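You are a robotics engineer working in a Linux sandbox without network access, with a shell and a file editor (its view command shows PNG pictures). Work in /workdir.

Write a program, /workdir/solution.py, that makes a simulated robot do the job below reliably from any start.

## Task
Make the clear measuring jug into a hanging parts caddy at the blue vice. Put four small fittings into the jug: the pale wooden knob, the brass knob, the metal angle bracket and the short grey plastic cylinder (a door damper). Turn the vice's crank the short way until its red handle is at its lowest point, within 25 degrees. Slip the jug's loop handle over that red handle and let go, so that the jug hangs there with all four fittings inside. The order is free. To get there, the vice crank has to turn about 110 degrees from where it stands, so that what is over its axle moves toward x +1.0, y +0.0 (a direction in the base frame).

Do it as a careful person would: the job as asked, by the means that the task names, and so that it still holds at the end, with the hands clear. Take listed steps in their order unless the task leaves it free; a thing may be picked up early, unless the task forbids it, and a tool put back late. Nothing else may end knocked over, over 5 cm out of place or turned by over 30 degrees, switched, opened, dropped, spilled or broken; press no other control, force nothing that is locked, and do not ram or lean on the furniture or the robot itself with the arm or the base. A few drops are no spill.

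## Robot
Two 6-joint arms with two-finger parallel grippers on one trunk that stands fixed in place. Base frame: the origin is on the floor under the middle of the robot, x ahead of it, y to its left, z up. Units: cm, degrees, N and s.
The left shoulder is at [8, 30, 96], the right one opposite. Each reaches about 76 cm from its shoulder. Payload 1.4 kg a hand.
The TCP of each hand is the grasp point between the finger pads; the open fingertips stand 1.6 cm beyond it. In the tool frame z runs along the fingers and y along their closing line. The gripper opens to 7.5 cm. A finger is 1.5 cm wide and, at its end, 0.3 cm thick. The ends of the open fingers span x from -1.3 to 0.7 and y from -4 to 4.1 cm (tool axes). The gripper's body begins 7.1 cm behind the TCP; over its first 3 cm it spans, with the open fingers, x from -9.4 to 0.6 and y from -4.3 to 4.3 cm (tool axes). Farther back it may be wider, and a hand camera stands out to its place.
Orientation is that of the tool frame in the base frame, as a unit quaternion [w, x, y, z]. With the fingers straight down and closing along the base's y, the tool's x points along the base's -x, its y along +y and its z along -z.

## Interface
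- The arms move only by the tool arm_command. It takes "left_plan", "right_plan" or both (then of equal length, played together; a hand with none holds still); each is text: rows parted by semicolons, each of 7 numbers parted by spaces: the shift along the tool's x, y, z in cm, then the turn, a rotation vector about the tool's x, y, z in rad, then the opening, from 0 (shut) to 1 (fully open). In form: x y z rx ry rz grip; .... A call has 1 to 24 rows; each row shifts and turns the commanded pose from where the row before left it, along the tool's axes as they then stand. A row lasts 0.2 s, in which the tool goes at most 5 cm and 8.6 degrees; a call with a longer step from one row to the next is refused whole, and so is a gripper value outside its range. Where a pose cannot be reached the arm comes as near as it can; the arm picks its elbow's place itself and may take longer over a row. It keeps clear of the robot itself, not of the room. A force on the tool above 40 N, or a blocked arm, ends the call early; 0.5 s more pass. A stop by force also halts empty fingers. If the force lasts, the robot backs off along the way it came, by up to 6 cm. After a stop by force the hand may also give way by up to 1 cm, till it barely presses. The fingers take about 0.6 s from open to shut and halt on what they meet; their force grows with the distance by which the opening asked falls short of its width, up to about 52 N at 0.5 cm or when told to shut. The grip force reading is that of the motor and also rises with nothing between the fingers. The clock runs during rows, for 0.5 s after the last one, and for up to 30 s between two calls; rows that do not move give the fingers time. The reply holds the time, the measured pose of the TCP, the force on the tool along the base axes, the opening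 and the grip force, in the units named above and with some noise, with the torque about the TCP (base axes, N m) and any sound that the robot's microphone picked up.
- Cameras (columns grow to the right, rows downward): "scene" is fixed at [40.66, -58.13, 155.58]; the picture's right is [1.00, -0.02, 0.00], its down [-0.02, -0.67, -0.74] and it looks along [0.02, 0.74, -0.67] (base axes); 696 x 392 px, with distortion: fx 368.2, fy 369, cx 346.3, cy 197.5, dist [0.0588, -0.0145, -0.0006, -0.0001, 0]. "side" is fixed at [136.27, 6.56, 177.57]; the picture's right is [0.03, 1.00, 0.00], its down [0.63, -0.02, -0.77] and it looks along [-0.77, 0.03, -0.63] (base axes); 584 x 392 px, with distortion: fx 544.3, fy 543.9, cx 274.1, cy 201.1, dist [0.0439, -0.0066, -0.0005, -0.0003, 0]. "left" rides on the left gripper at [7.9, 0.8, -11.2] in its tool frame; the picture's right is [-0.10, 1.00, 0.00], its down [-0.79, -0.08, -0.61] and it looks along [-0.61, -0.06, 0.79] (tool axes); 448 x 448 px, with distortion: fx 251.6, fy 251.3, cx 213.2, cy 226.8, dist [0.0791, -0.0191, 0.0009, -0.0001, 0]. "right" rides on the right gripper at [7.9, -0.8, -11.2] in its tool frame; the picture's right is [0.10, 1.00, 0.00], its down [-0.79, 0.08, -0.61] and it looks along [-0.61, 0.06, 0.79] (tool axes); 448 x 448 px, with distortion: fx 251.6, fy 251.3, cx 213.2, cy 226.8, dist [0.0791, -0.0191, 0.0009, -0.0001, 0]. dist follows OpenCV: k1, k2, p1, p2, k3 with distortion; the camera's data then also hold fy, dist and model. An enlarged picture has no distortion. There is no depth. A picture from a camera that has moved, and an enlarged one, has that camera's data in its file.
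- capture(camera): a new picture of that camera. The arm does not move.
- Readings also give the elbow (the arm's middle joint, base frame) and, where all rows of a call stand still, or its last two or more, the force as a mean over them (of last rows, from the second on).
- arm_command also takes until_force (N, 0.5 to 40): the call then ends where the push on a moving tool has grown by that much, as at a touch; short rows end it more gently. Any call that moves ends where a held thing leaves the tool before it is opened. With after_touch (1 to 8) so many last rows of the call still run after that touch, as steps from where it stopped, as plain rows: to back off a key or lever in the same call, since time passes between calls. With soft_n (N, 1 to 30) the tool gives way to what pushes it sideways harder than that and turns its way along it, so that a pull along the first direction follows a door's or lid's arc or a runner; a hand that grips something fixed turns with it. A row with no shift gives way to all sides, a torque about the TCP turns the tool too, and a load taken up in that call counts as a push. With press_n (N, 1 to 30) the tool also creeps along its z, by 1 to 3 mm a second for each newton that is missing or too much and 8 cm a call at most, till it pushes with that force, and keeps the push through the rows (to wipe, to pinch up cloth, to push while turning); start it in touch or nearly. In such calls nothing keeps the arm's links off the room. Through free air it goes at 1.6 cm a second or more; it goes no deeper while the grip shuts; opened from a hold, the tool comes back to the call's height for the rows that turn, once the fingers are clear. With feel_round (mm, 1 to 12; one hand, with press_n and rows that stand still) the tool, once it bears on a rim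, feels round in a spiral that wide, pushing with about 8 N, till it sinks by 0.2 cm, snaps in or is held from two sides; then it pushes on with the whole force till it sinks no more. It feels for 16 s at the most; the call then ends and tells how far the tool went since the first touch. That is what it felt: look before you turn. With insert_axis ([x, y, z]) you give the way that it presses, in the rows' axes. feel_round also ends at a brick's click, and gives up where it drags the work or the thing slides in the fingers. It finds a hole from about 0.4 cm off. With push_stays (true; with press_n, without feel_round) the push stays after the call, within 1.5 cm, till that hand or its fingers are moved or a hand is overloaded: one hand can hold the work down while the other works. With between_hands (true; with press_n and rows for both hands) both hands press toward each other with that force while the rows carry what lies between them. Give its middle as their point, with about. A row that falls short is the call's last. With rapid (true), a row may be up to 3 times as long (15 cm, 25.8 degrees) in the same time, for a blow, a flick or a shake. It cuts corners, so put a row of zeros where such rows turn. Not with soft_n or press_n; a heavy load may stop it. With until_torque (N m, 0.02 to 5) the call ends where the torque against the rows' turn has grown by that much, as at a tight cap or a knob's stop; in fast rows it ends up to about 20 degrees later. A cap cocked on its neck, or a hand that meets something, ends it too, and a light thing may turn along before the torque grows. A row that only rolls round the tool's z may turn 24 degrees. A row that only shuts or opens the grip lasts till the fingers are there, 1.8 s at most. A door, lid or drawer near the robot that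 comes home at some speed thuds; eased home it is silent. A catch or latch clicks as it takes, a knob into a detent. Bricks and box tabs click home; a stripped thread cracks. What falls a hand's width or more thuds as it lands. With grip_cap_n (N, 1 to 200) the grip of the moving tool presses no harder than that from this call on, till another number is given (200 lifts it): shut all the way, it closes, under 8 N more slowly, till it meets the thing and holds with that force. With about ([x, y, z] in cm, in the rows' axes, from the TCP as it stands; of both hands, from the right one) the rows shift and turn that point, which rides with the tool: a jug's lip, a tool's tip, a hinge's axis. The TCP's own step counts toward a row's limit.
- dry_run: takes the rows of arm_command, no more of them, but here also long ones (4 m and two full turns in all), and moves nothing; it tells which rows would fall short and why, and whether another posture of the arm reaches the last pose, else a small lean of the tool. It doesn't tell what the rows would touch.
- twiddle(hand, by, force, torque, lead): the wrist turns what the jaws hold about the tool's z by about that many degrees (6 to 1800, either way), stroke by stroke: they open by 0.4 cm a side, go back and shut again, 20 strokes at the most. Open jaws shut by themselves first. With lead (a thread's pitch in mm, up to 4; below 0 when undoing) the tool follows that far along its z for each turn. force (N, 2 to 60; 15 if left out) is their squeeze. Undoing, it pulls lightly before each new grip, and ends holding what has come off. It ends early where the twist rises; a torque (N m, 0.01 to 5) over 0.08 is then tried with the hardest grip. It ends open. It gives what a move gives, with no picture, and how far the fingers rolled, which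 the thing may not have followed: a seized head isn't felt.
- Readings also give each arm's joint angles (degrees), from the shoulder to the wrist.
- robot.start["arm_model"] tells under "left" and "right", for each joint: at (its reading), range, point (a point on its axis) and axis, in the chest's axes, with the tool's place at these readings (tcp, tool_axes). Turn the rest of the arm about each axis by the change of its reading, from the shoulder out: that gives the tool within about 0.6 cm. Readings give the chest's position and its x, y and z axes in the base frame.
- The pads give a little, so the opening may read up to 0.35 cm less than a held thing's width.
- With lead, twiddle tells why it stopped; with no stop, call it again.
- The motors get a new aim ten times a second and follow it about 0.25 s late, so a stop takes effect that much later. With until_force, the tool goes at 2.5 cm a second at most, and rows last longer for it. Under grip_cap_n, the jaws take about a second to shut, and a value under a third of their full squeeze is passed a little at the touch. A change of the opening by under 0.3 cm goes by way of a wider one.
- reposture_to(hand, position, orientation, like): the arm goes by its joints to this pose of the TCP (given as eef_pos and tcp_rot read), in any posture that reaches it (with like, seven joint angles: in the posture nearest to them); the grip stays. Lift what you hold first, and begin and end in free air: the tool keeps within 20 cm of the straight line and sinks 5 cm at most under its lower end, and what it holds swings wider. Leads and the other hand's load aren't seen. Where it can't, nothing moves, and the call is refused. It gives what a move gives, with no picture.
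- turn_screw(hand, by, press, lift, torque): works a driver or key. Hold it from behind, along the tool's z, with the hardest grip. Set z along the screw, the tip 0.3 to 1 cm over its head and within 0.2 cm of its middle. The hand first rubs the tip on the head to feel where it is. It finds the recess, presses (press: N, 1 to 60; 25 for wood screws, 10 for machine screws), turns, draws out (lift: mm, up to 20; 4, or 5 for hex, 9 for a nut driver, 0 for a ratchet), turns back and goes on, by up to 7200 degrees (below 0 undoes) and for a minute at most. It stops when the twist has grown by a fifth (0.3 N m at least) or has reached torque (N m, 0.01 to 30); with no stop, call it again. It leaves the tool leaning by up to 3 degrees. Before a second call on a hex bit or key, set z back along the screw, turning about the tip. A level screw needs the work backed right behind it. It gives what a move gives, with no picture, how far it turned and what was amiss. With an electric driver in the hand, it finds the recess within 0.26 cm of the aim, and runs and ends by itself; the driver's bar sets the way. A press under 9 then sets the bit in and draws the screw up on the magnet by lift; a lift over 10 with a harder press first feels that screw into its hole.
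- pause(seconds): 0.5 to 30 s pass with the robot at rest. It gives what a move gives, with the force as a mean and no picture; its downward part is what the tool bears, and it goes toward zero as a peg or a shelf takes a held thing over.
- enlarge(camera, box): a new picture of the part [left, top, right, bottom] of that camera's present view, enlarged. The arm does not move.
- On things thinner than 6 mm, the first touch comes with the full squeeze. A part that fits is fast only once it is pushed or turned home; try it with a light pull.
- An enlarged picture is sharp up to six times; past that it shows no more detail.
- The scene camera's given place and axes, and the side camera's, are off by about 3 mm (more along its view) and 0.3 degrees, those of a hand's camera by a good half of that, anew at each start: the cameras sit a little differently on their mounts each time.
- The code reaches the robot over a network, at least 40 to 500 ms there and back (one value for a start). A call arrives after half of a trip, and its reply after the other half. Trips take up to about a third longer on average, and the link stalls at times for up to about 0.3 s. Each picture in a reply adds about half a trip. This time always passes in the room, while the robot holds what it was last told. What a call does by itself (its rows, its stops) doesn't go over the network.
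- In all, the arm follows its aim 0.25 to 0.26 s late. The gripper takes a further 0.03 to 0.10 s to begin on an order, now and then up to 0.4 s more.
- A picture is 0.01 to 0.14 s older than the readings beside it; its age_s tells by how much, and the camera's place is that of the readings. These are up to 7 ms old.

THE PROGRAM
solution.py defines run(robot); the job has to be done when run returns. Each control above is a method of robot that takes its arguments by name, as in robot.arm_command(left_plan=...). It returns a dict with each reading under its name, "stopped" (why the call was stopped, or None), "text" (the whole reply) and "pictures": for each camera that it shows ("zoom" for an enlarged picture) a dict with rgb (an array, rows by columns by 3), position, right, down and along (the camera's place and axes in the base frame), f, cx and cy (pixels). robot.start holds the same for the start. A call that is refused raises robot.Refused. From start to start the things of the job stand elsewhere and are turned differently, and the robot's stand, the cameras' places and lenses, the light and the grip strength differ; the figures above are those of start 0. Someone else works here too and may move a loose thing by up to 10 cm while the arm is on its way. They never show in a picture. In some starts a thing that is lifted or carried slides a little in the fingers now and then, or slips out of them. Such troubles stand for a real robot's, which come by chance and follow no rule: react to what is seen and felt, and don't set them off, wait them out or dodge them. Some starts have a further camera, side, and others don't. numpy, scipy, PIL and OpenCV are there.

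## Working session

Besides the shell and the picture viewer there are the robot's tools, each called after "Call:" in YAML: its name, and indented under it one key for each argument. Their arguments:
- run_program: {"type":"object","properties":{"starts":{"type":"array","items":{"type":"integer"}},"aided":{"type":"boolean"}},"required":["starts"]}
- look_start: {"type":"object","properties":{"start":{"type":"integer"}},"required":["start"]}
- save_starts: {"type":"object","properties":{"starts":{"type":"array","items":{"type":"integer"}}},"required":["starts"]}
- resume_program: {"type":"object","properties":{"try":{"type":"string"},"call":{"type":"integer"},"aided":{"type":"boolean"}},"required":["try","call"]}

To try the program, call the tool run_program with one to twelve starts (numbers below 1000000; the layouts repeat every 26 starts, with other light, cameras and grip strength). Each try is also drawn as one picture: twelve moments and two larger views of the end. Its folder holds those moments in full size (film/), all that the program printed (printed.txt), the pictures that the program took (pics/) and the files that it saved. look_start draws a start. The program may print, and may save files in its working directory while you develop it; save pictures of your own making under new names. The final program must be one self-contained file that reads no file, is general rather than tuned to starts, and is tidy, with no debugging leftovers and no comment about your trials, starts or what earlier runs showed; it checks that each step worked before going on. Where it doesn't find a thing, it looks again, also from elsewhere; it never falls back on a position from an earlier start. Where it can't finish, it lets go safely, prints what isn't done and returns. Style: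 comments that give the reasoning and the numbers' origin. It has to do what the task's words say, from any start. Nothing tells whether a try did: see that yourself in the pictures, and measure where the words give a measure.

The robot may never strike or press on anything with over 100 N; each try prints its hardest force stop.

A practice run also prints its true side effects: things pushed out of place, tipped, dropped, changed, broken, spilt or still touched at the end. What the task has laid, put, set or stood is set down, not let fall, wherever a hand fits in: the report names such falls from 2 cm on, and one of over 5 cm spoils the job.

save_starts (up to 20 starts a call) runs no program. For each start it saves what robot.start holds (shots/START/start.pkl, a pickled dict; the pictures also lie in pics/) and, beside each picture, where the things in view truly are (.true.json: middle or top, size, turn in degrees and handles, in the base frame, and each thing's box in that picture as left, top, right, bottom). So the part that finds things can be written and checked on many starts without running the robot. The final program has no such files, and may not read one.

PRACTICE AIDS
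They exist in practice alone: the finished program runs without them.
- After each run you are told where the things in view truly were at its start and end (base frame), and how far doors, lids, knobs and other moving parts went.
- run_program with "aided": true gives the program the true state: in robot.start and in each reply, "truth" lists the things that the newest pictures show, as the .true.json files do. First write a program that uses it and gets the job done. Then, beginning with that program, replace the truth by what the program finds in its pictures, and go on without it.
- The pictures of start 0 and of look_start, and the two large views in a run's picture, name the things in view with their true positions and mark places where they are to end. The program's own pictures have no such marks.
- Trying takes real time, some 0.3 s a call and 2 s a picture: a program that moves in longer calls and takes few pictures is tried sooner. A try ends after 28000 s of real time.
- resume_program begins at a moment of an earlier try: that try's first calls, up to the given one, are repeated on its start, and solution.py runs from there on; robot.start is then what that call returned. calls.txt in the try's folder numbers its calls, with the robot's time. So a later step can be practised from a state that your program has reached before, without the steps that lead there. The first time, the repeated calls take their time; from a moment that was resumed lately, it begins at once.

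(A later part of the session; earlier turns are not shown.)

```bash
cd /workdir && cat src/g_steps.py
```

```text
# ---------------------------------------------------------------- the job

JUG_MASS, FITTING_MASS = 0.13, 0.025    # kg, as the joints' sag shows them; a fitting's mean
GOOD_FIT = 0.65                         # share of a fitting's outline that a close look must meet
VICE_MARKS = np.concatenate([s.points[s.points[:, Z] > s.high[Z] - 0.1][:4] for s in VICE[:4]])


def patch(x0, x1, y0, y1, heights=(1.0,)):
    """Points to look at, with some of the vice, since that calibrates a view."""
    points = np.stack(grid(np.linspace(x0, x1, 4), np.linspace(y0, y1, 5), heights), 1)
    return np.r_[points, VICE_MARKS[::3]]


# The free parts of the bench: before the vice (two), behind it (two) and beyond it.
FITTING_ZONES = [patch(-15, -9, 8, 32), patch(-15, 6, 25, 40), patch(-15, -9, 6, 18),
                 patch(-15, 12, 38, 56), patch(6, 15, 10, 38)]
JUG_ZONES = [patch(-12, 8, y, y + 24, (0, JUG_HEIGHT)) for y in (29, 40, 22)]


class Job(Workplace):
    def __init__(self, robot, arms, bench):
        super().__init__(robot, arms, bench)
        # The hand nearer to the free part of the bench does the filling.
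        self.filler = min(self.arms, key=lambda arm: length(arm.shoulder() - [0, 40, 0]))
        self.turned = self.hung = self.seen_hanging = False
        self.filled = set()
        self.doubts = []                # places where a close look failed to show a thing
        self.decoys = []                # places where nothing was to be seen or felt
        self.taken_from = None          # pose in which what a hand holds stood on the bench
        self.grasp = None               # the tool's pose in the frame of that thing
        self.posts = []                 # where the hanging was last watched from

    # ------------------------------------------------------------ getting about

    def travel(self, arm, goal, speed=BRISK):
        """Go to a pose, over rather than past the standing jug, since someone may shift that."""
        ends = spot(np.array([arm.tool(), goal]))

        def high(tools):
            tcp = spot(tools)
            floor = (ends[:, Z] - 1.5 + cdist(tcp[:, :2], ends[:, :2])).min(1)
            near = length(tcp[:, :2] - spot(self.jug)[:2]) < 18
            return ~near | (tcp[:, Z] > floor.clip(None, JUG_HEIGHT + 3))

        standing = self.jug is not None and slant(self.jug) < 5
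        arm.travel(goal, self.obstacles(arm), speed, high if standing else None)

    def park(self, arm):
        """Draw a hand back to its own side, as far out of the other's way as the wall allows."""
        outward = turn(Z, arm.side * np.arange(30, -21, -10))
        goals = inv(self.bench) @ shift(6, 30 * arm.side, 105) @ outward @ shift(28) @ turn(Y, -25) @ DOWN
        goal = goals[arm.assess(goals[:, None], self.fixed)[1].clip(None, 4).argmax()]
        if apart(arm.tool(), goal)[0] > 4:
            self.travel(arm, goal)

    def view_of(self, arm, targets, distance, steep, unlike=()):
        self.travel(arm, arm.viewpoint(targets, self.obstacles(arm), VICE, distance, steep, unlike))
        return arm.look()

    def doubted_before(self, pose):
        """Note a failed close look. A thing found there twice from afar is trusted all the same."""
        before = any(length(spot(pose) - place) < 0.9 for place in self.doubts)
        self.doubts.append(spot(pose))
        return before

    # ------------------------------------------------------------ the crank

    def measure_crank(self, arm):
        targets = np.r_[np.repeat(peg_points(self.crank), 3, 0), peg_points(180), VICE_MARKS]
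        eyes = []
        for _ in range(4):
            view = self.view_of(arm, targets, 28, (20, 60), eyes)
            angle = crank_angle(view) if view.calibrated else None
            if angle is not None:
                self.crank = angle
                return
            eyes.append(view.eye)
        raise Trouble("the crank's red handle is not to be seen")

    def turn_crank(self):
        arm = max(self.arms, key=lambda arm: self.crank_stroke(arm)[0])
        self.park(self.other(arm))
        self.measure_crank(arm)
        for _ in range(3):
            if self.crank > 170:
                break
            merit, stroke = self.crank_stroke(arm)
            if merit == -np.inf:
                break
            arm.grip(0)
            self.travel(arm, stroke[0] @ OFF_THE_PEG)
            arm.slide(stroke[0] @ shift(-0.8))
            arm.follow(np.r_[[arm.joints()], arm.solve(stroke)], GENTLE)
            self.crank = 180
            arm.settle(stroke[-1], 0.5)
            # Back off the peg before rising, or the trailing joints would drag it on.
            arm.slide(stroke[-1] @ shift(-1.5))
            arm.slide(stroke[-1] @ OFF_THE_PEG)
            self.measure_crank(arm)
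        self.turned = abs(self.crank - 180) < 22
        if not self.turned:
            raise Trouble("the crank did not come to its lowest point")

    # ------------------------------------------------------------ finding things

    def find_jug(self, arm):
        """Look from above until it is clear where the jug stands and where its handle points."""
        self.jug, pose, eyes = None, None, []
        for zone in JUG_ZONES * 3:
            if pose is None:
                view = self.view_of(arm, zone, 40, (50, 89), eyes)
            else:
                x, y, _ = spot(pose)
                zone = patch(x - 8, x + 8, y - 8, y + 8, (3, JUG_HEIGHT))
                view = self.view_of(arm, zone, 33, (55, 89), eyes)
            pose, sure = locate_jug(view)
            if sure and arm.calibrated:
                self.jug = pose
                return
            eyes = eyes[-2:] + [view.eye]
        raise Trouble("the jug is not to be seen standing on the bench")

    def jug_in_place(self, arm):
        """From just over the jug, check that it has not been moved; if it has, find it anew."""
        seen = relocate_jug(arm.look(), self.jug)
        if seen is not None and apart(self.jug, seen)[0] < 1.2:
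            self.jug = seen
        elif not self.doubted_before(self.jug):
            self.find_jug(arm)
            return False
        return True

    def find_fittings(self, zones, wanted):
        """Look over zones until the wanted fittings are found."""
        eyes, fits = [], []
        for zone in zones:
            missing = [name for name in wanted if name not in self.fittings]
            if missing:
                view = self.view_of(self.filler, zone, 29, (45, 89), eyes[-3:])
                taken = self.decoys + [spot(fitting.pose) for fitting in self.fittings.values()]
                # A clear sight meets 0.8 of an outline or more; with nothing better, less will do.
                least = 0.79 - 0.014 * len(eyes)
                self.fittings.update(locate_fittings(view, missing, self.jug, taken, fits, least))
                eyes.append(view.eye)

    # ------------------------------------------------------------ taking and leaving

    def take(self, arm, name, pose, grasp, width, balls, mass=0.0):
        """Come down on a thing that stands at pose, pinch it where it is so wide, and lift it."""
        tool, opening = pose @ grasp, arm.opening
        try:
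            for height in (2.5, 0):
                arm.slide(shift(z=height) @ tool)
                arm.settle(shift(z=height) @ tool)
            arm.grip(0)
            self.taken_from = pose
            self.hold(arm, grasp, balls, mass)
            arm.slide(shift(z=2.5) @ tool, 1.0)
            # The pads give by up to 0.35 cm, and a grip may sit a little beside the place meant.
            if arm.width() < max(width - 0.7, 0.06):
                arm.hold()
                raise Trouble(f"the fingers do not hold the {name}")
        finally:
            if not len(arm.load):
                arm.grip(opening)
                arm.slide(shift(z=HOVER) @ tool)

    def hold(self, arm, grasp, balls, mass):
        self.grasp = grasp
        arm.hold(moved(inv(grasp), balls), mass)

    def bring(self, arm, pose):
        """Carry what a hand holds to pose: upright if it can stay so, and never tipped to spill."""
        most = max(slant(pose), slant(arm.tool() @ inv(self.grasp)))
        most = 10 + (most if most < 15 else max(most, HANG_TILT + 5))
        arm.travel(pose @ self.grasp, self.obstacles(arm, jug=not arm.mass), 2.0,
                   lambda tools: slant(tools @ inv(self.grasp)) < most)

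    def set_down(self, arm, pose):
        """Stand what a hand holds on the bench and let go."""
        tool = pose @ self.grasp
        self.bring(arm, shift(z=2.5) @ pose)
        arm.settle(shift(z=2.5) @ tool, 0.3)
        arm.slide(shift(z=0.5) @ tool)
        if arm.mass:
            # From here on the bench bears the jug; it is looked for anew before it is touched again.
            arm.mass, self.jug = 0, None
        arm.slide(shift(z=-0.3) @ tool, 0.4)
        self.let_go(arm, shift(z=HOVER) @ tool)

    def let_go(self, arm, away):
        width = arm.width()
        arm.grip(width + 0.7)
        arm.hold()
        arm.grip(np.clip(width + 1.3, RIM_OPENING, FULL_OPENING))
        arm.slide(away)

    def free_hands(self):
        """After a trouble, put whatever a hand still holds back on the bench."""
        for arm in self.arms:
            if len(arm.load):
                self.park(self.other(arm))
                places = np.r_[[self.taken_from], self.jug_places()] if arm.mass else self.taken_from[None]
                # Sitting otherwise in the fingers, the jug may have to go to another place.
                merit = self.pinch_merits(arm, places, self.grasp[None])[:, 0]
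                merit[0] += 0.5
                self.set_down(arm, places[merit.argmax()])

    # ------------------------------------------------------------ filling

    def fetch(self, arm, name, tool, opening, width):
        """Pick a fitting up, after a close look at whether it still lies there."""
        believed = self.fittings[name]
        arm.opening = opening
        self.travel(arm, shift(z=HOVER) @ tool)
        pose, share = fit_fitting(arm.look(), believed.rest, spot(believed.pose), 1.2)
        del self.fittings[name]
        if share < GOOD_FIT:
            if not self.doubted_before(believed.pose):
                raise Trouble(f"the {name} is not where it was")
            pose = believed.pose
        if believed.rest.symmetry == 1:
            pose = shift(*spot(pose)) @ shift(*-spot(believed.pose)) @ believed.pose
        distance, angle = apart(believed.pose, pose)
        if distance > 0.9 or angle > 12:
            self.fittings[name] = Fitting(name, believed.rest, pose)
            return False
        try:
            self.take(arm, name, pose, inv(believed.pose) @ tool, width, believed.rest.balls)
        except Trouble:
            if share < GOOD_FIT:
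                self.decoys.append(spot(pose))
            raise
        self.filled.discard(name)
        arm.slide(shift(z=HOVER) @ pose @ self.grasp, 1.2)
        return True

    def put_in(self, arm, name, opening):
        """Lower the fitting in the hand as deep into the jug as the hand goes, and let go."""
        for _ in range(5):
            way, believed = self.way_in(arm, opening, arm.load), self.jug
            if way is None:
                raise Trouble("the jug is out of reach")
            self.travel(arm, way[0], 2.0)
            if self.jug_in_place(arm):
                break
        else:
            raise Trouble("the jug does not stay in place")
        above, deep = shift(*(spot(self.jug) - spot(believed))) @ way
        arm.settle(above, 0.3)
        try:
            arm.slide(between(above, deep, 0.6))
            arm.settle(between(above, deep, 0.6), 0.3)
            arm.slide(deep)
            arm.grip(opening)
            arm.hold()
        finally:
            # Over the jug's mouth, one that slips out lands inside as well.
            if not len(arm.load):
                self.filled.add(name)
            arm.slide(above, 1.2)

    def put_next_in(self, arm):
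        """Put in the fitting that is easiest to get, or first move the jug if that is needed."""
        grips = {name: self.fitting_grip(arm, fitting) for name, fitting in self.fittings.items()}
        name = max(grips, key=lambda name: grips[name][0])
        fitting, (merit, tool, opening, width) = self.fittings[name], grips[name]
        if merit == -np.inf and length(spot(fitting.pose) - spot(self.jug)) > 20:
            self.fittings.clear()
            raise Trouble("no grip fits the " + " or the ".join(grips))
        load = NO_LOAD if merit == -np.inf else moved(inv(tool) @ fitting.pose, fitting.rest.balls)
        if not len(load) or self.way_in(arm, width + 1, load) is None:
            self.move_jug(hang=False)
        elif self.fetch(arm, name, tool, opening, width):
            self.put_in(arm, name, width + 1)

    def fill(self):
        def prepare():
            self.park(self.other(self.filler))
            if self.jug is None:
                self.find_jug(self.filler)

        prepare()
        self.find_fittings(FITTING_ZONES * 2, [name for name in RESTS if name not in self.filled])
        for _ in range(12):
            if self.fittings:
                self.put_next_in(self.filler)
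                prepare()
        # What is still on the bench is not in the jug, whatever the fingers felt.
        self.find_fittings(FITTING_ZONES[1::-1], sorted(RESTS, key=lambda name: name in self.filled))
        if self.fittings:
            raise Trouble("the " + " and the ".join(self.fittings) + " stayed on the bench")

    # ------------------------------------------------------------ the jug

    def move_jug(self, hang=True):
        """Take the jug and hang it, or stand it where that or the filling will be easier."""
        if self.jug is None:
            self.park(self.other(self.filler))
            self.find_jug(self.filler)
        arm, grasp, place = self.plan_jug(hang)
        self.park(self.other(arm))
        if not arm.calibrated:
            self.find_jug(arm)
        arm.opening = RIM_OPENING
        hover = shift(z=HOVER) @ self.jug @ grasp
        # From over its middle the camera has the whole rim in view.
        middle = shift(*(spot(self.jug) - spot(hover))[:2], 2) @ hover
        free, gap = arm.assess(middle[None, None], self.obstacles(arm))
        self.travel(arm, middle if free[0] > 4 and gap[0] > 1.5 else hover)
        if not self.jug_in_place(arm):
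            return
        arm.slide(shift(z=HOVER) @ self.jug @ grasp, 1.5)
        try:
            mass = JUG_MASS + FITTING_MASS * len(self.filled)
            self.take(arm, "jug", self.jug, grasp, JUG_WALL, jug_balls(), mass)
            if place is None:
                self.poor_grips.append(grasp)   # only counts if it comes to another try
                self.hang(arm)
            else:
                self.set_down(arm, place)
        finally:
            if not self.hung and not len(arm.load):
                self.jug = None

    def post_watcher(self, arm, poses):
        """Bring the free hand to where it sees the handle's slot and the peg side by side."""
        watcher, tools = self.other(arm), np.r_[poses, poses[-1:] @ shift(z=HOVER)] @ self.grasp
        obstacles = self.obstacles(watcher, jug=False) + jug_obstacles(poses[0]) + jug_obstacles(poses[2])
        obstacles += [solid for tool in tools for solid in arm.as_obstacles(tool)]
        targets = np.r_[carry(poses[0], jug_balls()[::2, :3]), carry(poses[1], chain(HANDLE, 1)),
                        peg_points(self.crank), VICE_MARKS]
        screens = VICE + [BENCH_TOP] + arm.as_screens(tools[0]) + arm.as_screens(tools[1])
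        try:
            goal = watcher.viewpoint(targets, obstacles, screens, 28, (0, 80), self.posts, poses[0, :3, X])
            self.posts = self.posts[-1:] + [spot(goal @ watcher.mount)]
            watcher.travel(goal, obstacles)
        except Trouble as trouble:
            print("Only the fixed cameras can watch:", trouble)

    def watch(self, arm, believed, pivot):
        """The pose of the jug at the crank, as the free hand and the fixed cameras see it, or None."""
        views = [self.other(arm).look()]
        for name in ("scene", "side"):
            if name in self.robot.start["pictures"]:
                picture = self.robot.start["pictures"][name]
                camera = inv(self.bench) @ camera_pose(picture)
                picture = enlarged(self.robot, name, spot(believed @ shift(3, 0, 9)), 15, View(picture, camera))
                views.append(View(picture, camera))
        # Only a view that shows the crank too tells where the jug is in relation to it.
        angles = [crank_angle(view, self.crank) for view in views]
        views = [view for view, angle in zip(views, angles) if angle is not None]
        if not views:
            return None
        self.crank = np.median([angle for angle in angles if angle is not None])
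        return track_jug(views, believed, pivot, VICE + [BENCH_TOP] + arm.as_screens(arm.tool()))

    def check_grasp(self, arm):
        """See how the jug sits in the fingers; returns its pose, or None if it does not show."""
        seen = self.watch(arm, arm.tool() @ inv(self.grasp), arm.tool())
        if seen is not None:
            self.hold(arm, inv(seen) @ arm.tool(), jug_balls(), arm.mass)
        return seen

    def hanging_way(self, arm):
        merit, poses = self.ways_to_hang(arm, self.grasp[None])
        if merit[0] == -np.inf:
            raise Trouble("the jug cannot be hung as it sits in the fingers")
        return poses[0]

    def slip_on(self, arm, poses):
        """Slide the handle onto the peg in short steps; returns False if it is seen to miss."""
        entry, on, _ = poses
        arm.settle(entry @ self.grasp, 0.3)
        for part in np.arange(1, 7) / 6:
            goal = between(entry, on, part) @ self.grasp
            if arm.nudge(goal) > 0.3:
                # Falling a whole step short means that the handle is up against the peg's tip.
                if part > 0.4 and goal[Y, 3] - arm.tool()[Y, 3] > 1.0:
                    return False
                arm.nudge(goal)
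        seen = self.check_grasp(arm)
        peg = PEG_SLOT if seen is None else spot(inv(seen) @ shift(*peg_spot(self.crank, HANG_Y)))
        return (np.abs(peg - PEG_SLOT) < [1.4, 2.0, 2.5]).all()

    def lower_onto_peg(self, arm, poses):
        """Bring the peg into the handle's corner; returns whether the peg bears the jug."""
        now = arm.tool() @ inv(self.grasp)
        seat = shift(*(peg_spot(self.crank, HANG_Y) - spot(now @ shift(*PEG_SEAT)))) @ now
        arm.nudge(seat @ self.grasp)
        mass, arm.mass = arm.mass, 0.0
        try:
            for depth in (0.5, 1.1):
                arm.slide(shift(z=-depth) @ seat @ self.grasp, 0.3)
                if arm.weigh() < mass / 2:
                    return True
        finally:
            arm.mass = mass if len(arm.load) else 0.0
        arm.slide(poses[1] @ self.grasp, 0.5)
        return False

    def onto_peg(self, arm, poses):
        """One go at the peg; unless that bears the jug in the end, the hand comes back off it."""
        borne = False
        try:
            borne = self.slip_on(arm, poses) and self.lower_onto_peg(arm, poses)
        finally:
            if not borne and len(arm.load):
                arm.slide(poses[0] @ self.grasp, 0.6)
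        return borne

    def hang(self, arm):
        poses = self.hanging_way(arm)
        self.bring(arm, poses[0])
        self.post_watcher(arm, poses)
        for _ in range(8):
            seen = self.check_grasp(arm)
            if seen is None:
                self.post_watcher(arm, poses)
                continue
            poses = self.hanging_way(arm)
            distance, angle = apart(seen @ shift(*PEG_SLOT), poses[0] @ shift(*PEG_SLOT))
            if distance > 2 or angle > 9:
                # So large a correction changes how the jug sags, and the room that the arm needs.
                if angle > 15:
                    self.park(self.other(arm))
                self.bring(arm, poses[0])
                if angle > 15:
                    self.post_watcher(arm, poses)
            elif self.onto_peg(arm, poses):
                self.release_jug(arm, poses)
                return
        raise Trouble("the jug's handle does not go onto the peg")

    def release_jug(self, arm, poses):
        """Open, draw the hand out along the jug's axis, and see whether the jug stays."""
        away = arm.tool() @ inv(self.grasp) @ shift(z=HOVER) @ self.grasp
        pivot = shift(*peg_spot(self.crank, HANG_Y))
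        self.jug, self.hung, arm.mass = pivot @ turn(Y, -HANG_TILT) @ shift(*-PEG_SEAT), True, 0.0
        self.let_go(arm, away)
        self.robot.pause(seconds=2)     # for the swing to die down
        for _ in range(3):
            seen = self.watch(arm, self.jug, pivot)
            if seen is not None:
                self.jug, self.seen_hanging = seen, True
                return
            self.post_watcher(arm, poses)

    def hang_jug(self):
        for _ in range(8):
            if self.hung:
                return
            self.move_jug()
        raise Trouble("the jug never came to stand where it can be hung from")

    # ------------------------------------------------------------ all together

    def attempt(self, step, tries):
        """Do a step, beginning it anew from what is then seen whenever something goes wrong."""
        for _ in range(tries):
            try:
                self.free_hands()
                return step()
            except Trouble as trouble:
                print("Trouble:", trouble)

    def withdraw(self):
        # The higher hand goes first, since it may be in the other's way.
        for arm in sorted(self.arms, key=lambda arm: -arm.tool()[Z, 3]):
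            self.park(arm)

    def work(self):
        self.attempt(self.turn_crank, 3)
        self.attempt(self.fill, 10)
        if self.turned:
            self.attempt(self.hang_jug, 5)
        self.attempt(self.withdraw, 3)

    def left_undone(self):
        undone = [f"the {name} is not in the jug" for name in RESTS
                  if name not in self.filled or name in self.fittings]
        if not self.turned or abs(self.crank - 180) > 25:
            undone.append("the crank's handle is not at its lowest point")
        if not self.seen_hanging:
            undone.append("the jug is not seen to hang on the crank")
        return undone


def run(robot):
    arms = [Arm(robot, "left"), Arm(robot, "right")]
    bench = find_bench(robot, ("scene", "side"))
    for arm in arms:
        try:
            arm.rise()
        except Trouble as trouble:
            print("Trouble:", trouble)
    if bench is None:
        # A hand may have hidden the vice, and from up here the hands' cameras see it too.
        bench = find_bench(robot, ("scene", "side", "right", "left"))
    if bench is None:
        print("Not done: the vice is not to be seen, so nothing was touched.")
        return
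    job = Job(robot, arms, bench)
    job.work()
    undone = job.left_undone()
    print("Not done: " + "; ".join(undone) + "." if undone else "Done.")
```

```bash
cd /workdir && cat src/e_arm.py
```

```text
# ---------------------------------------------------------------- moving an arm

# The joints are soft (N m per radian) and stop short of their aim by their
# friction (degrees), which grows with the hand's lever about them (per cm).
# All were read off the gap between command and reading.
STIFFNESS = np.array([80, 80, 80, 10, 10, 10])
FRICTION = np.array([0.2, 0.1, 0.1, 0.28, 0.3, 0.27])
FRICTION_RISE = np.array([0, 0.017, 0.015, 0.025, 0.025, 0])
HAND_CENTRE = np.array([-3, 0, -10])
# Spread of what the readings may be off by: the joints' zeros, the arm's place,
# and the camera's place and aim on its mount (the task gives those two).
ERROR_SPREAD = np.r_[[1.8] * 6, [1.0] * 3, [0.17] * 3, [0.2] * 3]
# What these errors leave unexplained in a single picture's camera pose.
PICTURE_SPREAD = np.diag(np.r_[[0.12] * 3, [0.2] * 3] ** 2)
TRAVEL_GAP = 3.0                        # clearance on the way between places
LEAST_LEEWAY = 2.5                      # to a joint's limit: about what its zero may be off by
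JOINT_WEIGHTS = np.array([1, 1, 1, 0.6, 0.6, 0.4])      # how far a degree of each moves the hand
BRISK, GENTLE = 3.0, 0.8                # cm a row; a row lasts 0.2 s
NO_LOAD = np.zeros((0, 4))


class Stopped(Trouble):
    """A move ended early, on a force or because the load left the fingers."""


class Arm:
    """One arm with its camera. Joint angles and poses here are true ones."""

    def __init__(self, robot, name):
        self.robot, self.name = robot, name
        self.side = 1 if name == "left" else -1
        self.base = EYE                 # the robot's base in the bench frame, once that is found
        self.errors, self.spread = np.zeros(15), np.diag(ERROR_SPREAD ** 2)
        self.calibrated = False
        self.reply = robot.start
        self.command = self.reading()
        self.drag = np.zeros(6)         # how far each joint's command leads it against friction
        self.opening = FULL_OPENING
        self.load = NO_LOAD             # balls of what it holds, in the tool frame
        self.mass, self.mass_centre = 0.0, np.zeros(3)
        picture = robot.start["pictures"][name]
        self.mount = inv(self.reading()) @ camera_pose(picture)
        self.frame = picture["rgb"].shape[1::-1]

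    def reading(self):
        w, *xyz = self.reply[self.name + "_tcp_rot"]
        pose = shift(*self.reply[self.name + "_eef_pos"])
        pose[:3, :3] = Rotation.from_quat([*xyz, w]).as_matrix()
        return pose

    def width(self):
        return self.reply[self.name + "_opening"]

    def joints(self):
        return backward(self.reading(), self.side) + self.errors[:6]

    def root(self):
        return self.base @ shift(*self.errors[6:9])

    def shoulder(self):
        return spot(self.root() @ shift(6, 30 * self.side, 96))

    def tool(self, joints=None):
        return self.root() @ forward(self.joints() if joints is None else joints, self.side)[-1]

    def solve(self, tool):
        return backward(inv(self.root()) @ tool, self.side)

    def balls(self, joints, opening=None, load=None):
        """Centres and radii of balls that fill forearm, hand and load."""
        elbow, link, wrist, tool = (self.root() @ f for f in forward(joints, self.side))
        parts = np.linspace(0, 1, 6)[:, None]
        forearm = spot(elbow)[..., None, :] * (1 - parts) + spot(link)[..., None, :] * parts
        own = np.r_[hand_balls(self.opening if opening is None else opening),
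                    self.load if load is None else load]
        # The wrist's motor stands out ahead of it by 10 cm.
        motor = carry(link, np.array([[3, 0, -3], [5.5, 0, -7], [8, 0, -7]]))
        centres = [forearm, motor, spot(wrist)[..., None, :], carry(tool, own[:, :3])]
        return np.concatenate(centres, -2), np.r_[[4.5] * 6, [4.0] * 4, own[:, 3]]

    def gap(self, joints, obstacles, opening=None, load=None):
        """Clearance from the obstacles, and of the camera from its own forearm."""
        centres, radii = self.balls(joints, opening, load)
        camera = spot(self.tool(joints) @ self.mount)[..., None, :]
        return np.minimum(clearance(centres, radii, obstacles),
                          length(centres[..., :6, :] - camera).min(-1) - 6.5)

    def assess(self, tools, obstacles, opening=None, load=None):
        """Joint leeway and clearance for tool poses (n x stages x 4 x 4), the worst stage's."""
        joints = self.solve(tools)
        free = leeway(joints).min(-1)
        gap = np.full(len(tools), -FAR)
        reached = np.nonzero(free > LEAST_LEEWAY)[0]
        for first in range(0, len(reached), 300):
            some = reached[first:first + 300]
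            gap[some] = self.gap(joints[some], obstacles, opening, load).min(-1)
        return free, gap

    def as_obstacles(self, tool=None):
        """This arm as the other one has to see it, now or at another tool pose."""
        centres, radii = self.balls(self.joints() if tool is None else self.solve(tool))
        shells = centres[:, None] + radii[:, None, None] * COMPASS
        shoulder = self.shoulder() + 6 * COMPASS
        groups = [np.r_[shells[0], shoulder], shells[:6], shells[5:]]
        return [Solid(group.reshape(-1, 3).round(1)) for group in groups]

    def as_screens(self, tool):
        """What of this arm can hide things from a camera, with the tool at a pose."""
        hand = [Solid(carry(tool, part)) for part in hand_parts(self.width())]
        return hand + self.as_obstacles(tool)[:2]

    def send(self, commands):
        """Command poses, as read, in calls of 24 rows at the most."""
        for first in range(0, len(commands), 24):
            rows, last = [], self.command
            for pose in commands[first:first + 24]:
                step = amount(inv(last) @ pose)
                row = [*step[:3], *np.radians(step[3:]), self.opening / FULL_OPENING]
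                rows.append(" ".join(f"{value:.5f}" for value in row))
                last = pose
            try:
                self.reply = self.robot.arm_command(**{self.name + "_plan": ";".join(rows)})
            except self.robot.Refused as refusal:
                raise Trouble(f"the {self.name} arm refused a move: {refusal}") from None
            self.command = last
            if self.reply["stopped"]:
                self.command, self.drag = self.reading(), np.zeros(6)
                if self.width() < 0.1:
                    self.hold()
                raise Stopped(f"the {self.name} arm stopped: {self.reply['stopped']}")

    def levers(self, joints, point):
        """How far a point of the hand sinks (cm) for each radian of each joint."""
        probes = joints[..., None, :] + np.r_[np.zeros((1, 6)), 0.1 * np.eye(6)]
        height = spot(self.tool(probes) @ shift(*point))[..., Z]
        return (height[..., :1] - height[..., 1:]) / math.radians(0.1)

    def sag(self, joints):
        """Degrees by which each kg of load pulls the joints from their command."""
        return np.degrees(9.81 * self.levers(joints, self.mass_centre) / 100 / STIFFNESS)

    def friction(self, joints):
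        return FRICTION + FRICTION_RISE * np.abs(self.levers(joints, HAND_CENTRE)) * (1 + self.mass)

    def strain(self):
        """Degrees by which the joints stand short of their command."""
        return backward(self.command, self.side) - backward(self.reading(), self.side)

    def weigh(self):
        """The mass that the hand bears, from how far the joints sag after a move."""
        sag, trust = self.sag(self.joints()), 1 / self.friction(self.joints()) ** 2
        return float(-(trust * sag * (self.strain() - self.drag)).sum() / (trust * sag ** 2).sum())

    def follow(self, path, speed):
        """Run through joint angles that begin where the arm is, easing in and out."""
        knots = np.arange(len(path))
        fine = np.stack([np.interp(np.linspace(0, knots[-1], 200), knots, q)
                         for q in np.transpose(path)], 1)
        # Each joint's command leads it against friction, on the side that it last moved to.
        drags = [self.drag]
        for step, friction in zip(np.diff(fine, axis=0), self.friction(fine)):
            drags.append((drags[-1] + 1.5 * step).clip(-friction, friction))
        aims = fine - self.errors[:6] + drags - self.mass * self.sag(fine)
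        # Fade the standing command out, so that the move starts without a jump.
        aims += (backward(self.command, self.side) - aims[0]) * np.linspace(1, 0, len(fine))[:, None]
        poses = forward(aims, self.side)[-1]
        steps = inv(poses[:-1]) @ poses[1:]
        turns = np.degrees(Rotation.from_matrix(steps[:, :3, :3]).magnitude())
        rows = np.maximum(length(spot(steps)) / speed, turns / min(7.5, 3 * speed))
        rows = np.r_[0, np.cumsum(rows + 1e-9)]
        count = math.ceil(rows[-1]) + 2
        pace = np.cumsum(np.minimum(np.arange(1, count + 1), np.arange(count, 0, -1)).clip(0, 3))
        marks = np.interp(pace / pace[-1] * rows[-1], rows, np.arange(len(poses)))
        whole = marks.astype(int).clip(0, len(poses) - 2)
        self.drag = drags[-1]
        self.send([between(poses[i], poses[i + 1], m - i) for i, m in zip(whole, marks)])

    def slide(self, goal, speed=GENTLE):
        """Move the tool on a straight line."""
        start = self.tool()
        path = self.solve(np.array([between(start, goal, p) for p in np.linspace(0, 1, 12)]))
        if leeway(path[1:]).min() < -2:
            raise Trouble(f"the {self.name} arm cannot reach there")
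        self.follow(path, speed)

    def rise(self):
        """Swing up from the shoulder: from close to the bench, the one way that is sure to be free."""
        self.follow([self.joints(), self.joints() + [0, -40, 0, 10, 0, 0]], 2.0)

    def nudge(self, goal):
        """A short move that keeps the lead which the command has now; returns the miss."""
        joints, aim = self.joints(), self.solve(goal)
        if leeway(aim) < -2:
            raise Trouble(f"the {self.name} arm cannot reach there")
        short, friction = aim - joints, self.friction(joints)
        # A joint that has to turn back must first be led across its friction.
        held = np.sign(short) * (self.strain() + self.mass * self.sag(joints))
        slack = (0.8 * friction - held).clip(0, 1.6 * friction) * (short / 0.15).clip(-1, 1)
        self.drag = (self.drag + slack).clip(-friction, friction)
        step = amount(inv(self.tool()) @ goal)
        rows = 2 + math.ceil(max(length(step[:3]) / 0.5, length(step[3:]) / 2))
        parts = (1 - np.cos(np.linspace(0, np.pi, rows + 1)[1:, None])) / 2
        self.send(forward(backward(self.command, self.side) + parts * (short + slack), self.side)[-1])
        return length(spot(goal) - spot(self.tool()))

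    def settle(self, goal, tolerance=0.15):
        """Lead the command on until the soft joints have brought the tool to the goal."""
        for _ in range(4):
            distance, angle = apart(self.tool(), goal)
            if distance < tolerance and angle < 1.2:
                break
            self.nudge(goal)

    def grip(self, opening):
        self.opening = opening
        self.send([self.command] * 3)

    def hold(self, load=NO_LOAD, mass=0.0):
        """Note what the hand now holds: balls in the tool frame, and its mass."""
        self.load, self.mass = load, mass
        self.mass_centre = load[:, :3].mean(0) if len(load) else np.zeros(3)

    def detours(self, ends, count):
        """Random joint angles about the way between two postures, the near ones mostly first."""
        line = np.array([between(*self.tool(ends), part) for part in np.linspace(0, 1, 11)])
        step, scatter = RANDOM.integers(-2, 13, count).clip(0, 10), RANDOM.uniform(0, 1, (count, 1))
        # Half of them scatter the joints, half the tool's place with its lean kept.
        bent = RANDOM.normal(np.linspace(*ends, 11)[step], scatter * [20, 30, 30, 25, 15, 15])
        *offset, yaw = (scatter * RANDOM.normal([-4, 0, 8, 0], [16, 16, 14, 30], (count, 4))).T
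        at = shift(*spot(line[step]).T)
        joints = np.r_[bent, self.solve(at @ shift(*offset) @ turn(Z, yaw) @ inv(at) @ line[step])]
        joints = joints[np.argsort(RANDOM.uniform(0.1, np.tile(scatter[:, 0], 2) + 0.1))]
        return joints[leeway(joints) > 4]

    def route(self, goal, obstacles, allowed=None):
        """Joint-space corners of a free way to goal (joint angles), by trees grown from both ends."""
        ends = np.array([self.joints(), goal])
        end_spots, end_gaps = spot(self.tool(ends)), self.gap(ends, obstacles)

        def free(joints):
            # Close to the ends the way may be as tight as the ends are themselves.
            tools = self.tool(joints)
            need = (end_gaps - 0.3 + 0.2 * cdist(spot(tools), end_spots)).min(1)
            fine = self.gap(joints, obstacles) >= need.clip(None, TRAVEL_GAP)
            fine &= outreach(joints) > min(10, outreach(ends).min() - 1)
            return fine & allowed(tools) if allowed else fine

        def free_part(a, b):
            steps = np.linspace(a, b, int(np.abs(b - a).max() / 1.5) + 3)[1:]
            return np.argmin(np.r_[free(steps), False]) / len(steps)

        def grow(tree, target):
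            """Add a branch toward target; returns it and whether it got there."""
            way = tree[length((np.array([way[-1] for way in tree]) - target) * JOINT_WEIGHTS).argmin()]
            part = free_part(way[-1], target)
            if part > 0:
                way = way + [way[-1] + (target - way[-1]) * (1 if part == 1 else 0.7 * part)]
                tree.append(way)
            return way, part == 1

        def shortened(way):
            for _ in range(5):
                for i in range(len(way) - 2, 0, -1):
                    before, after = way[i - 1], way[i + 1]
                    nearer = (before + after + 4 * way[i]) / 6
                    if free_part(before, after) == 1:
                        del way[i]
                    elif free_part(before, nearer) == 1 and free_part(nearer, after) == 1:
                        way[i] = nearer
            return way

        if free_part(*ends) == 1:
            return ends
        targets, trees = self.detours(ends, 1500), [[[end]] for end in ends]
        for turn_number, target in enumerate(targets[free(targets)][:600]):
            first = turn_number % 2
            ways = {first: grow(trees[first], target)[0]}
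            ways[1 - first], met = grow(trees[1 - first], ways[first][-1])
            if met:
                return shortened(ways[0] + ways[1][-2::-1])
        raise Trouble(f"the {self.name} arm has no free way")

    def travel(self, goal, obstacles, speed=BRISK, allowed=None):
        if leeway(self.solve(goal)) < -2:
            raise Trouble(f"the {self.name} arm cannot reach there")
        for corner in self.route(self.solve(goal), obstacles, allowed)[1:]:
            self.follow([self.joints(), corner], speed)

    def camera(self, read, errors):
        """True camera pose for a camera pose as read."""
        joints = backward(read @ inv(self.mount), self.side) + errors[:6]
        tool = self.base @ shift(*errors[6:9]) @ forward(joints, self.side)[-1]
        return tool @ self.mount @ motion(errors[9:])

    def look(self):
        """A picture from this hand; the vice in it, if any, refines the calibration."""
        self.send([self.command])       # lets the arm come to rest, and renews the readings
        picture = self.robot.enlarge(camera=self.name, box=[0, 0, *self.frame])["pictures"]["zoom"]
        read = camera_pose(picture)
        view = View(picture, self.camera(read, self.errors))
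        tool = view.camera @ inv(self.mount)
        parts = hand_parts(self.width()) + [self.load[:, :3]] * (len(self.load) > 0)
        view.free[view.cover([carry(tool, part) for part in parts], 5)] = 0
        self.calibrate(view, read)
        return view

    def calibrate(self, view, read):
        """Kalman update of the reading errors from where the vice shows in a view."""
        guess = view.camera
        slope = derivative(lambda e: amount(inv(guess) @ self.camera(read, e)), self.errors)
        spread = slope @ self.spread @ slope.T + PICTURE_SPREAD
        points, ways = vice_edges(view.eye)
        if view.sees(points).sum() < 60:
            return

        def place(x):
            # To shift the camera by x is to shift the vice the other way.
            return guess @ inv(motion(x)) @ inv(guess)

        x, information, quality = align([view], vice_edges, place, spread, (8, 6, 4, 3, 3))
        if quality < 0.75:
            # It may be farther off: try aims within 8 degrees and fit from the best few.
            steps = np.arange(-8, 8.1, 1)
            aims = np.stack(grid([0], [0], [0], steps, steps, steps[2:-2:2]), 1)
            poses = guess @ turn(Z, -aims[:, 5]) @ turn(Y, -aims[:, 4]) @ turn(X, -aims[:, 3])
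            merit = view.evidence(carry(poses @ inv(guess), points[::2]),
                                  view.normals(points[::2], ways[::2]), 3)
            fits = [align([view], vice_edges, place, spread, (14, 10, 8, 6, 4, 3, 3), start)
                    for start in aims[np.argsort(-merit)[:12:3]]]
            x, information, quality = max(fits + [(x, information, quality)], key=lambda f: f[2])
        self.quality = quality
        if quality < 0.6 or x @ inv(spread) @ x > 40:
            return
        view.camera = guess @ motion(x)
        view.calibrated = self.calibrated = True
        # The fit has weighed picture against prediction; this passes it on to the errors.
        gain = self.spread @ slope.T @ inv(spread)
        self.errors = self.errors + gain @ x
        self.spread = self.spread - gain @ (spread - inv(inv(spread) + information)) @ gain.T

    def viewpoint(self, targets, obstacles, screens, distance, steep, unlike=(), across=(0, 0, 0)):
        """A tool pose from which the camera sees the most of targets (points).

        Steep is the range of elevations, unlike holds earlier eyes to keep away
        from, and across is a direction that should not point at the camera.
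        """
        middle, count = targets.mean(0), 12000
        elevation = RANDOM.uniform(*steep, count)
        cameras = (shift(*middle) @ turn(Z, RANDOM.uniform(0, 360, count)) @ turn(Y, 90 + elevation)
                   @ shift(z=-distance * RANDOM.uniform(0.85, 1.25, count))
                   @ turn(Z, RANDOM.uniform(0, 360, count))
                   # The fingers fill the picture's lower half, so aim with the upper one.
                   @ turn(X, -RANDOM.uniform(10, 26, count)) @ turn(Y, RANDOM.uniform(-15, 15, count)))
        tools = cameras @ inv(self.mount)
        usable = np.nonzero(leeway(self.solve(tools)) > 8)[0][:500]
        usable = usable[self.gap(self.solve(tools[usable]), obstacles) > TRAVEL_GAP]
        if not len(usable):
            raise Trouble(f"the {self.name} hand has nowhere to look from")
        cameras, tools = cameras[usable], tools[usable]
        local = carry(inv(cameras), targets)
        right, down = np.moveaxis(local[..., :2] / local[..., 2:].clip(1), -1, 0)
        # The picture spans 0.8 either way; the fingertips stand at -0.14.
        shown = (np.abs(right) < 0.76) & (down > -0.8) & (down < -0.14 + 0.5 * right ** 2)
        shown &= ~hidden(targets, spot(cameras)[:, None], screens)
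        merit = 4 * shown.mean(1) - length(self.solve(tools) - self.joints()) / 300
        sides = unit(spot(cameras) - middle)
        merit -= 3 * (sides @ across) ** 2
        for eye in unlike:
            merit += 2 * length(sides - unit(eye - middle)).clip(None, 0.5)
        return tools[merit.argmax()]
```

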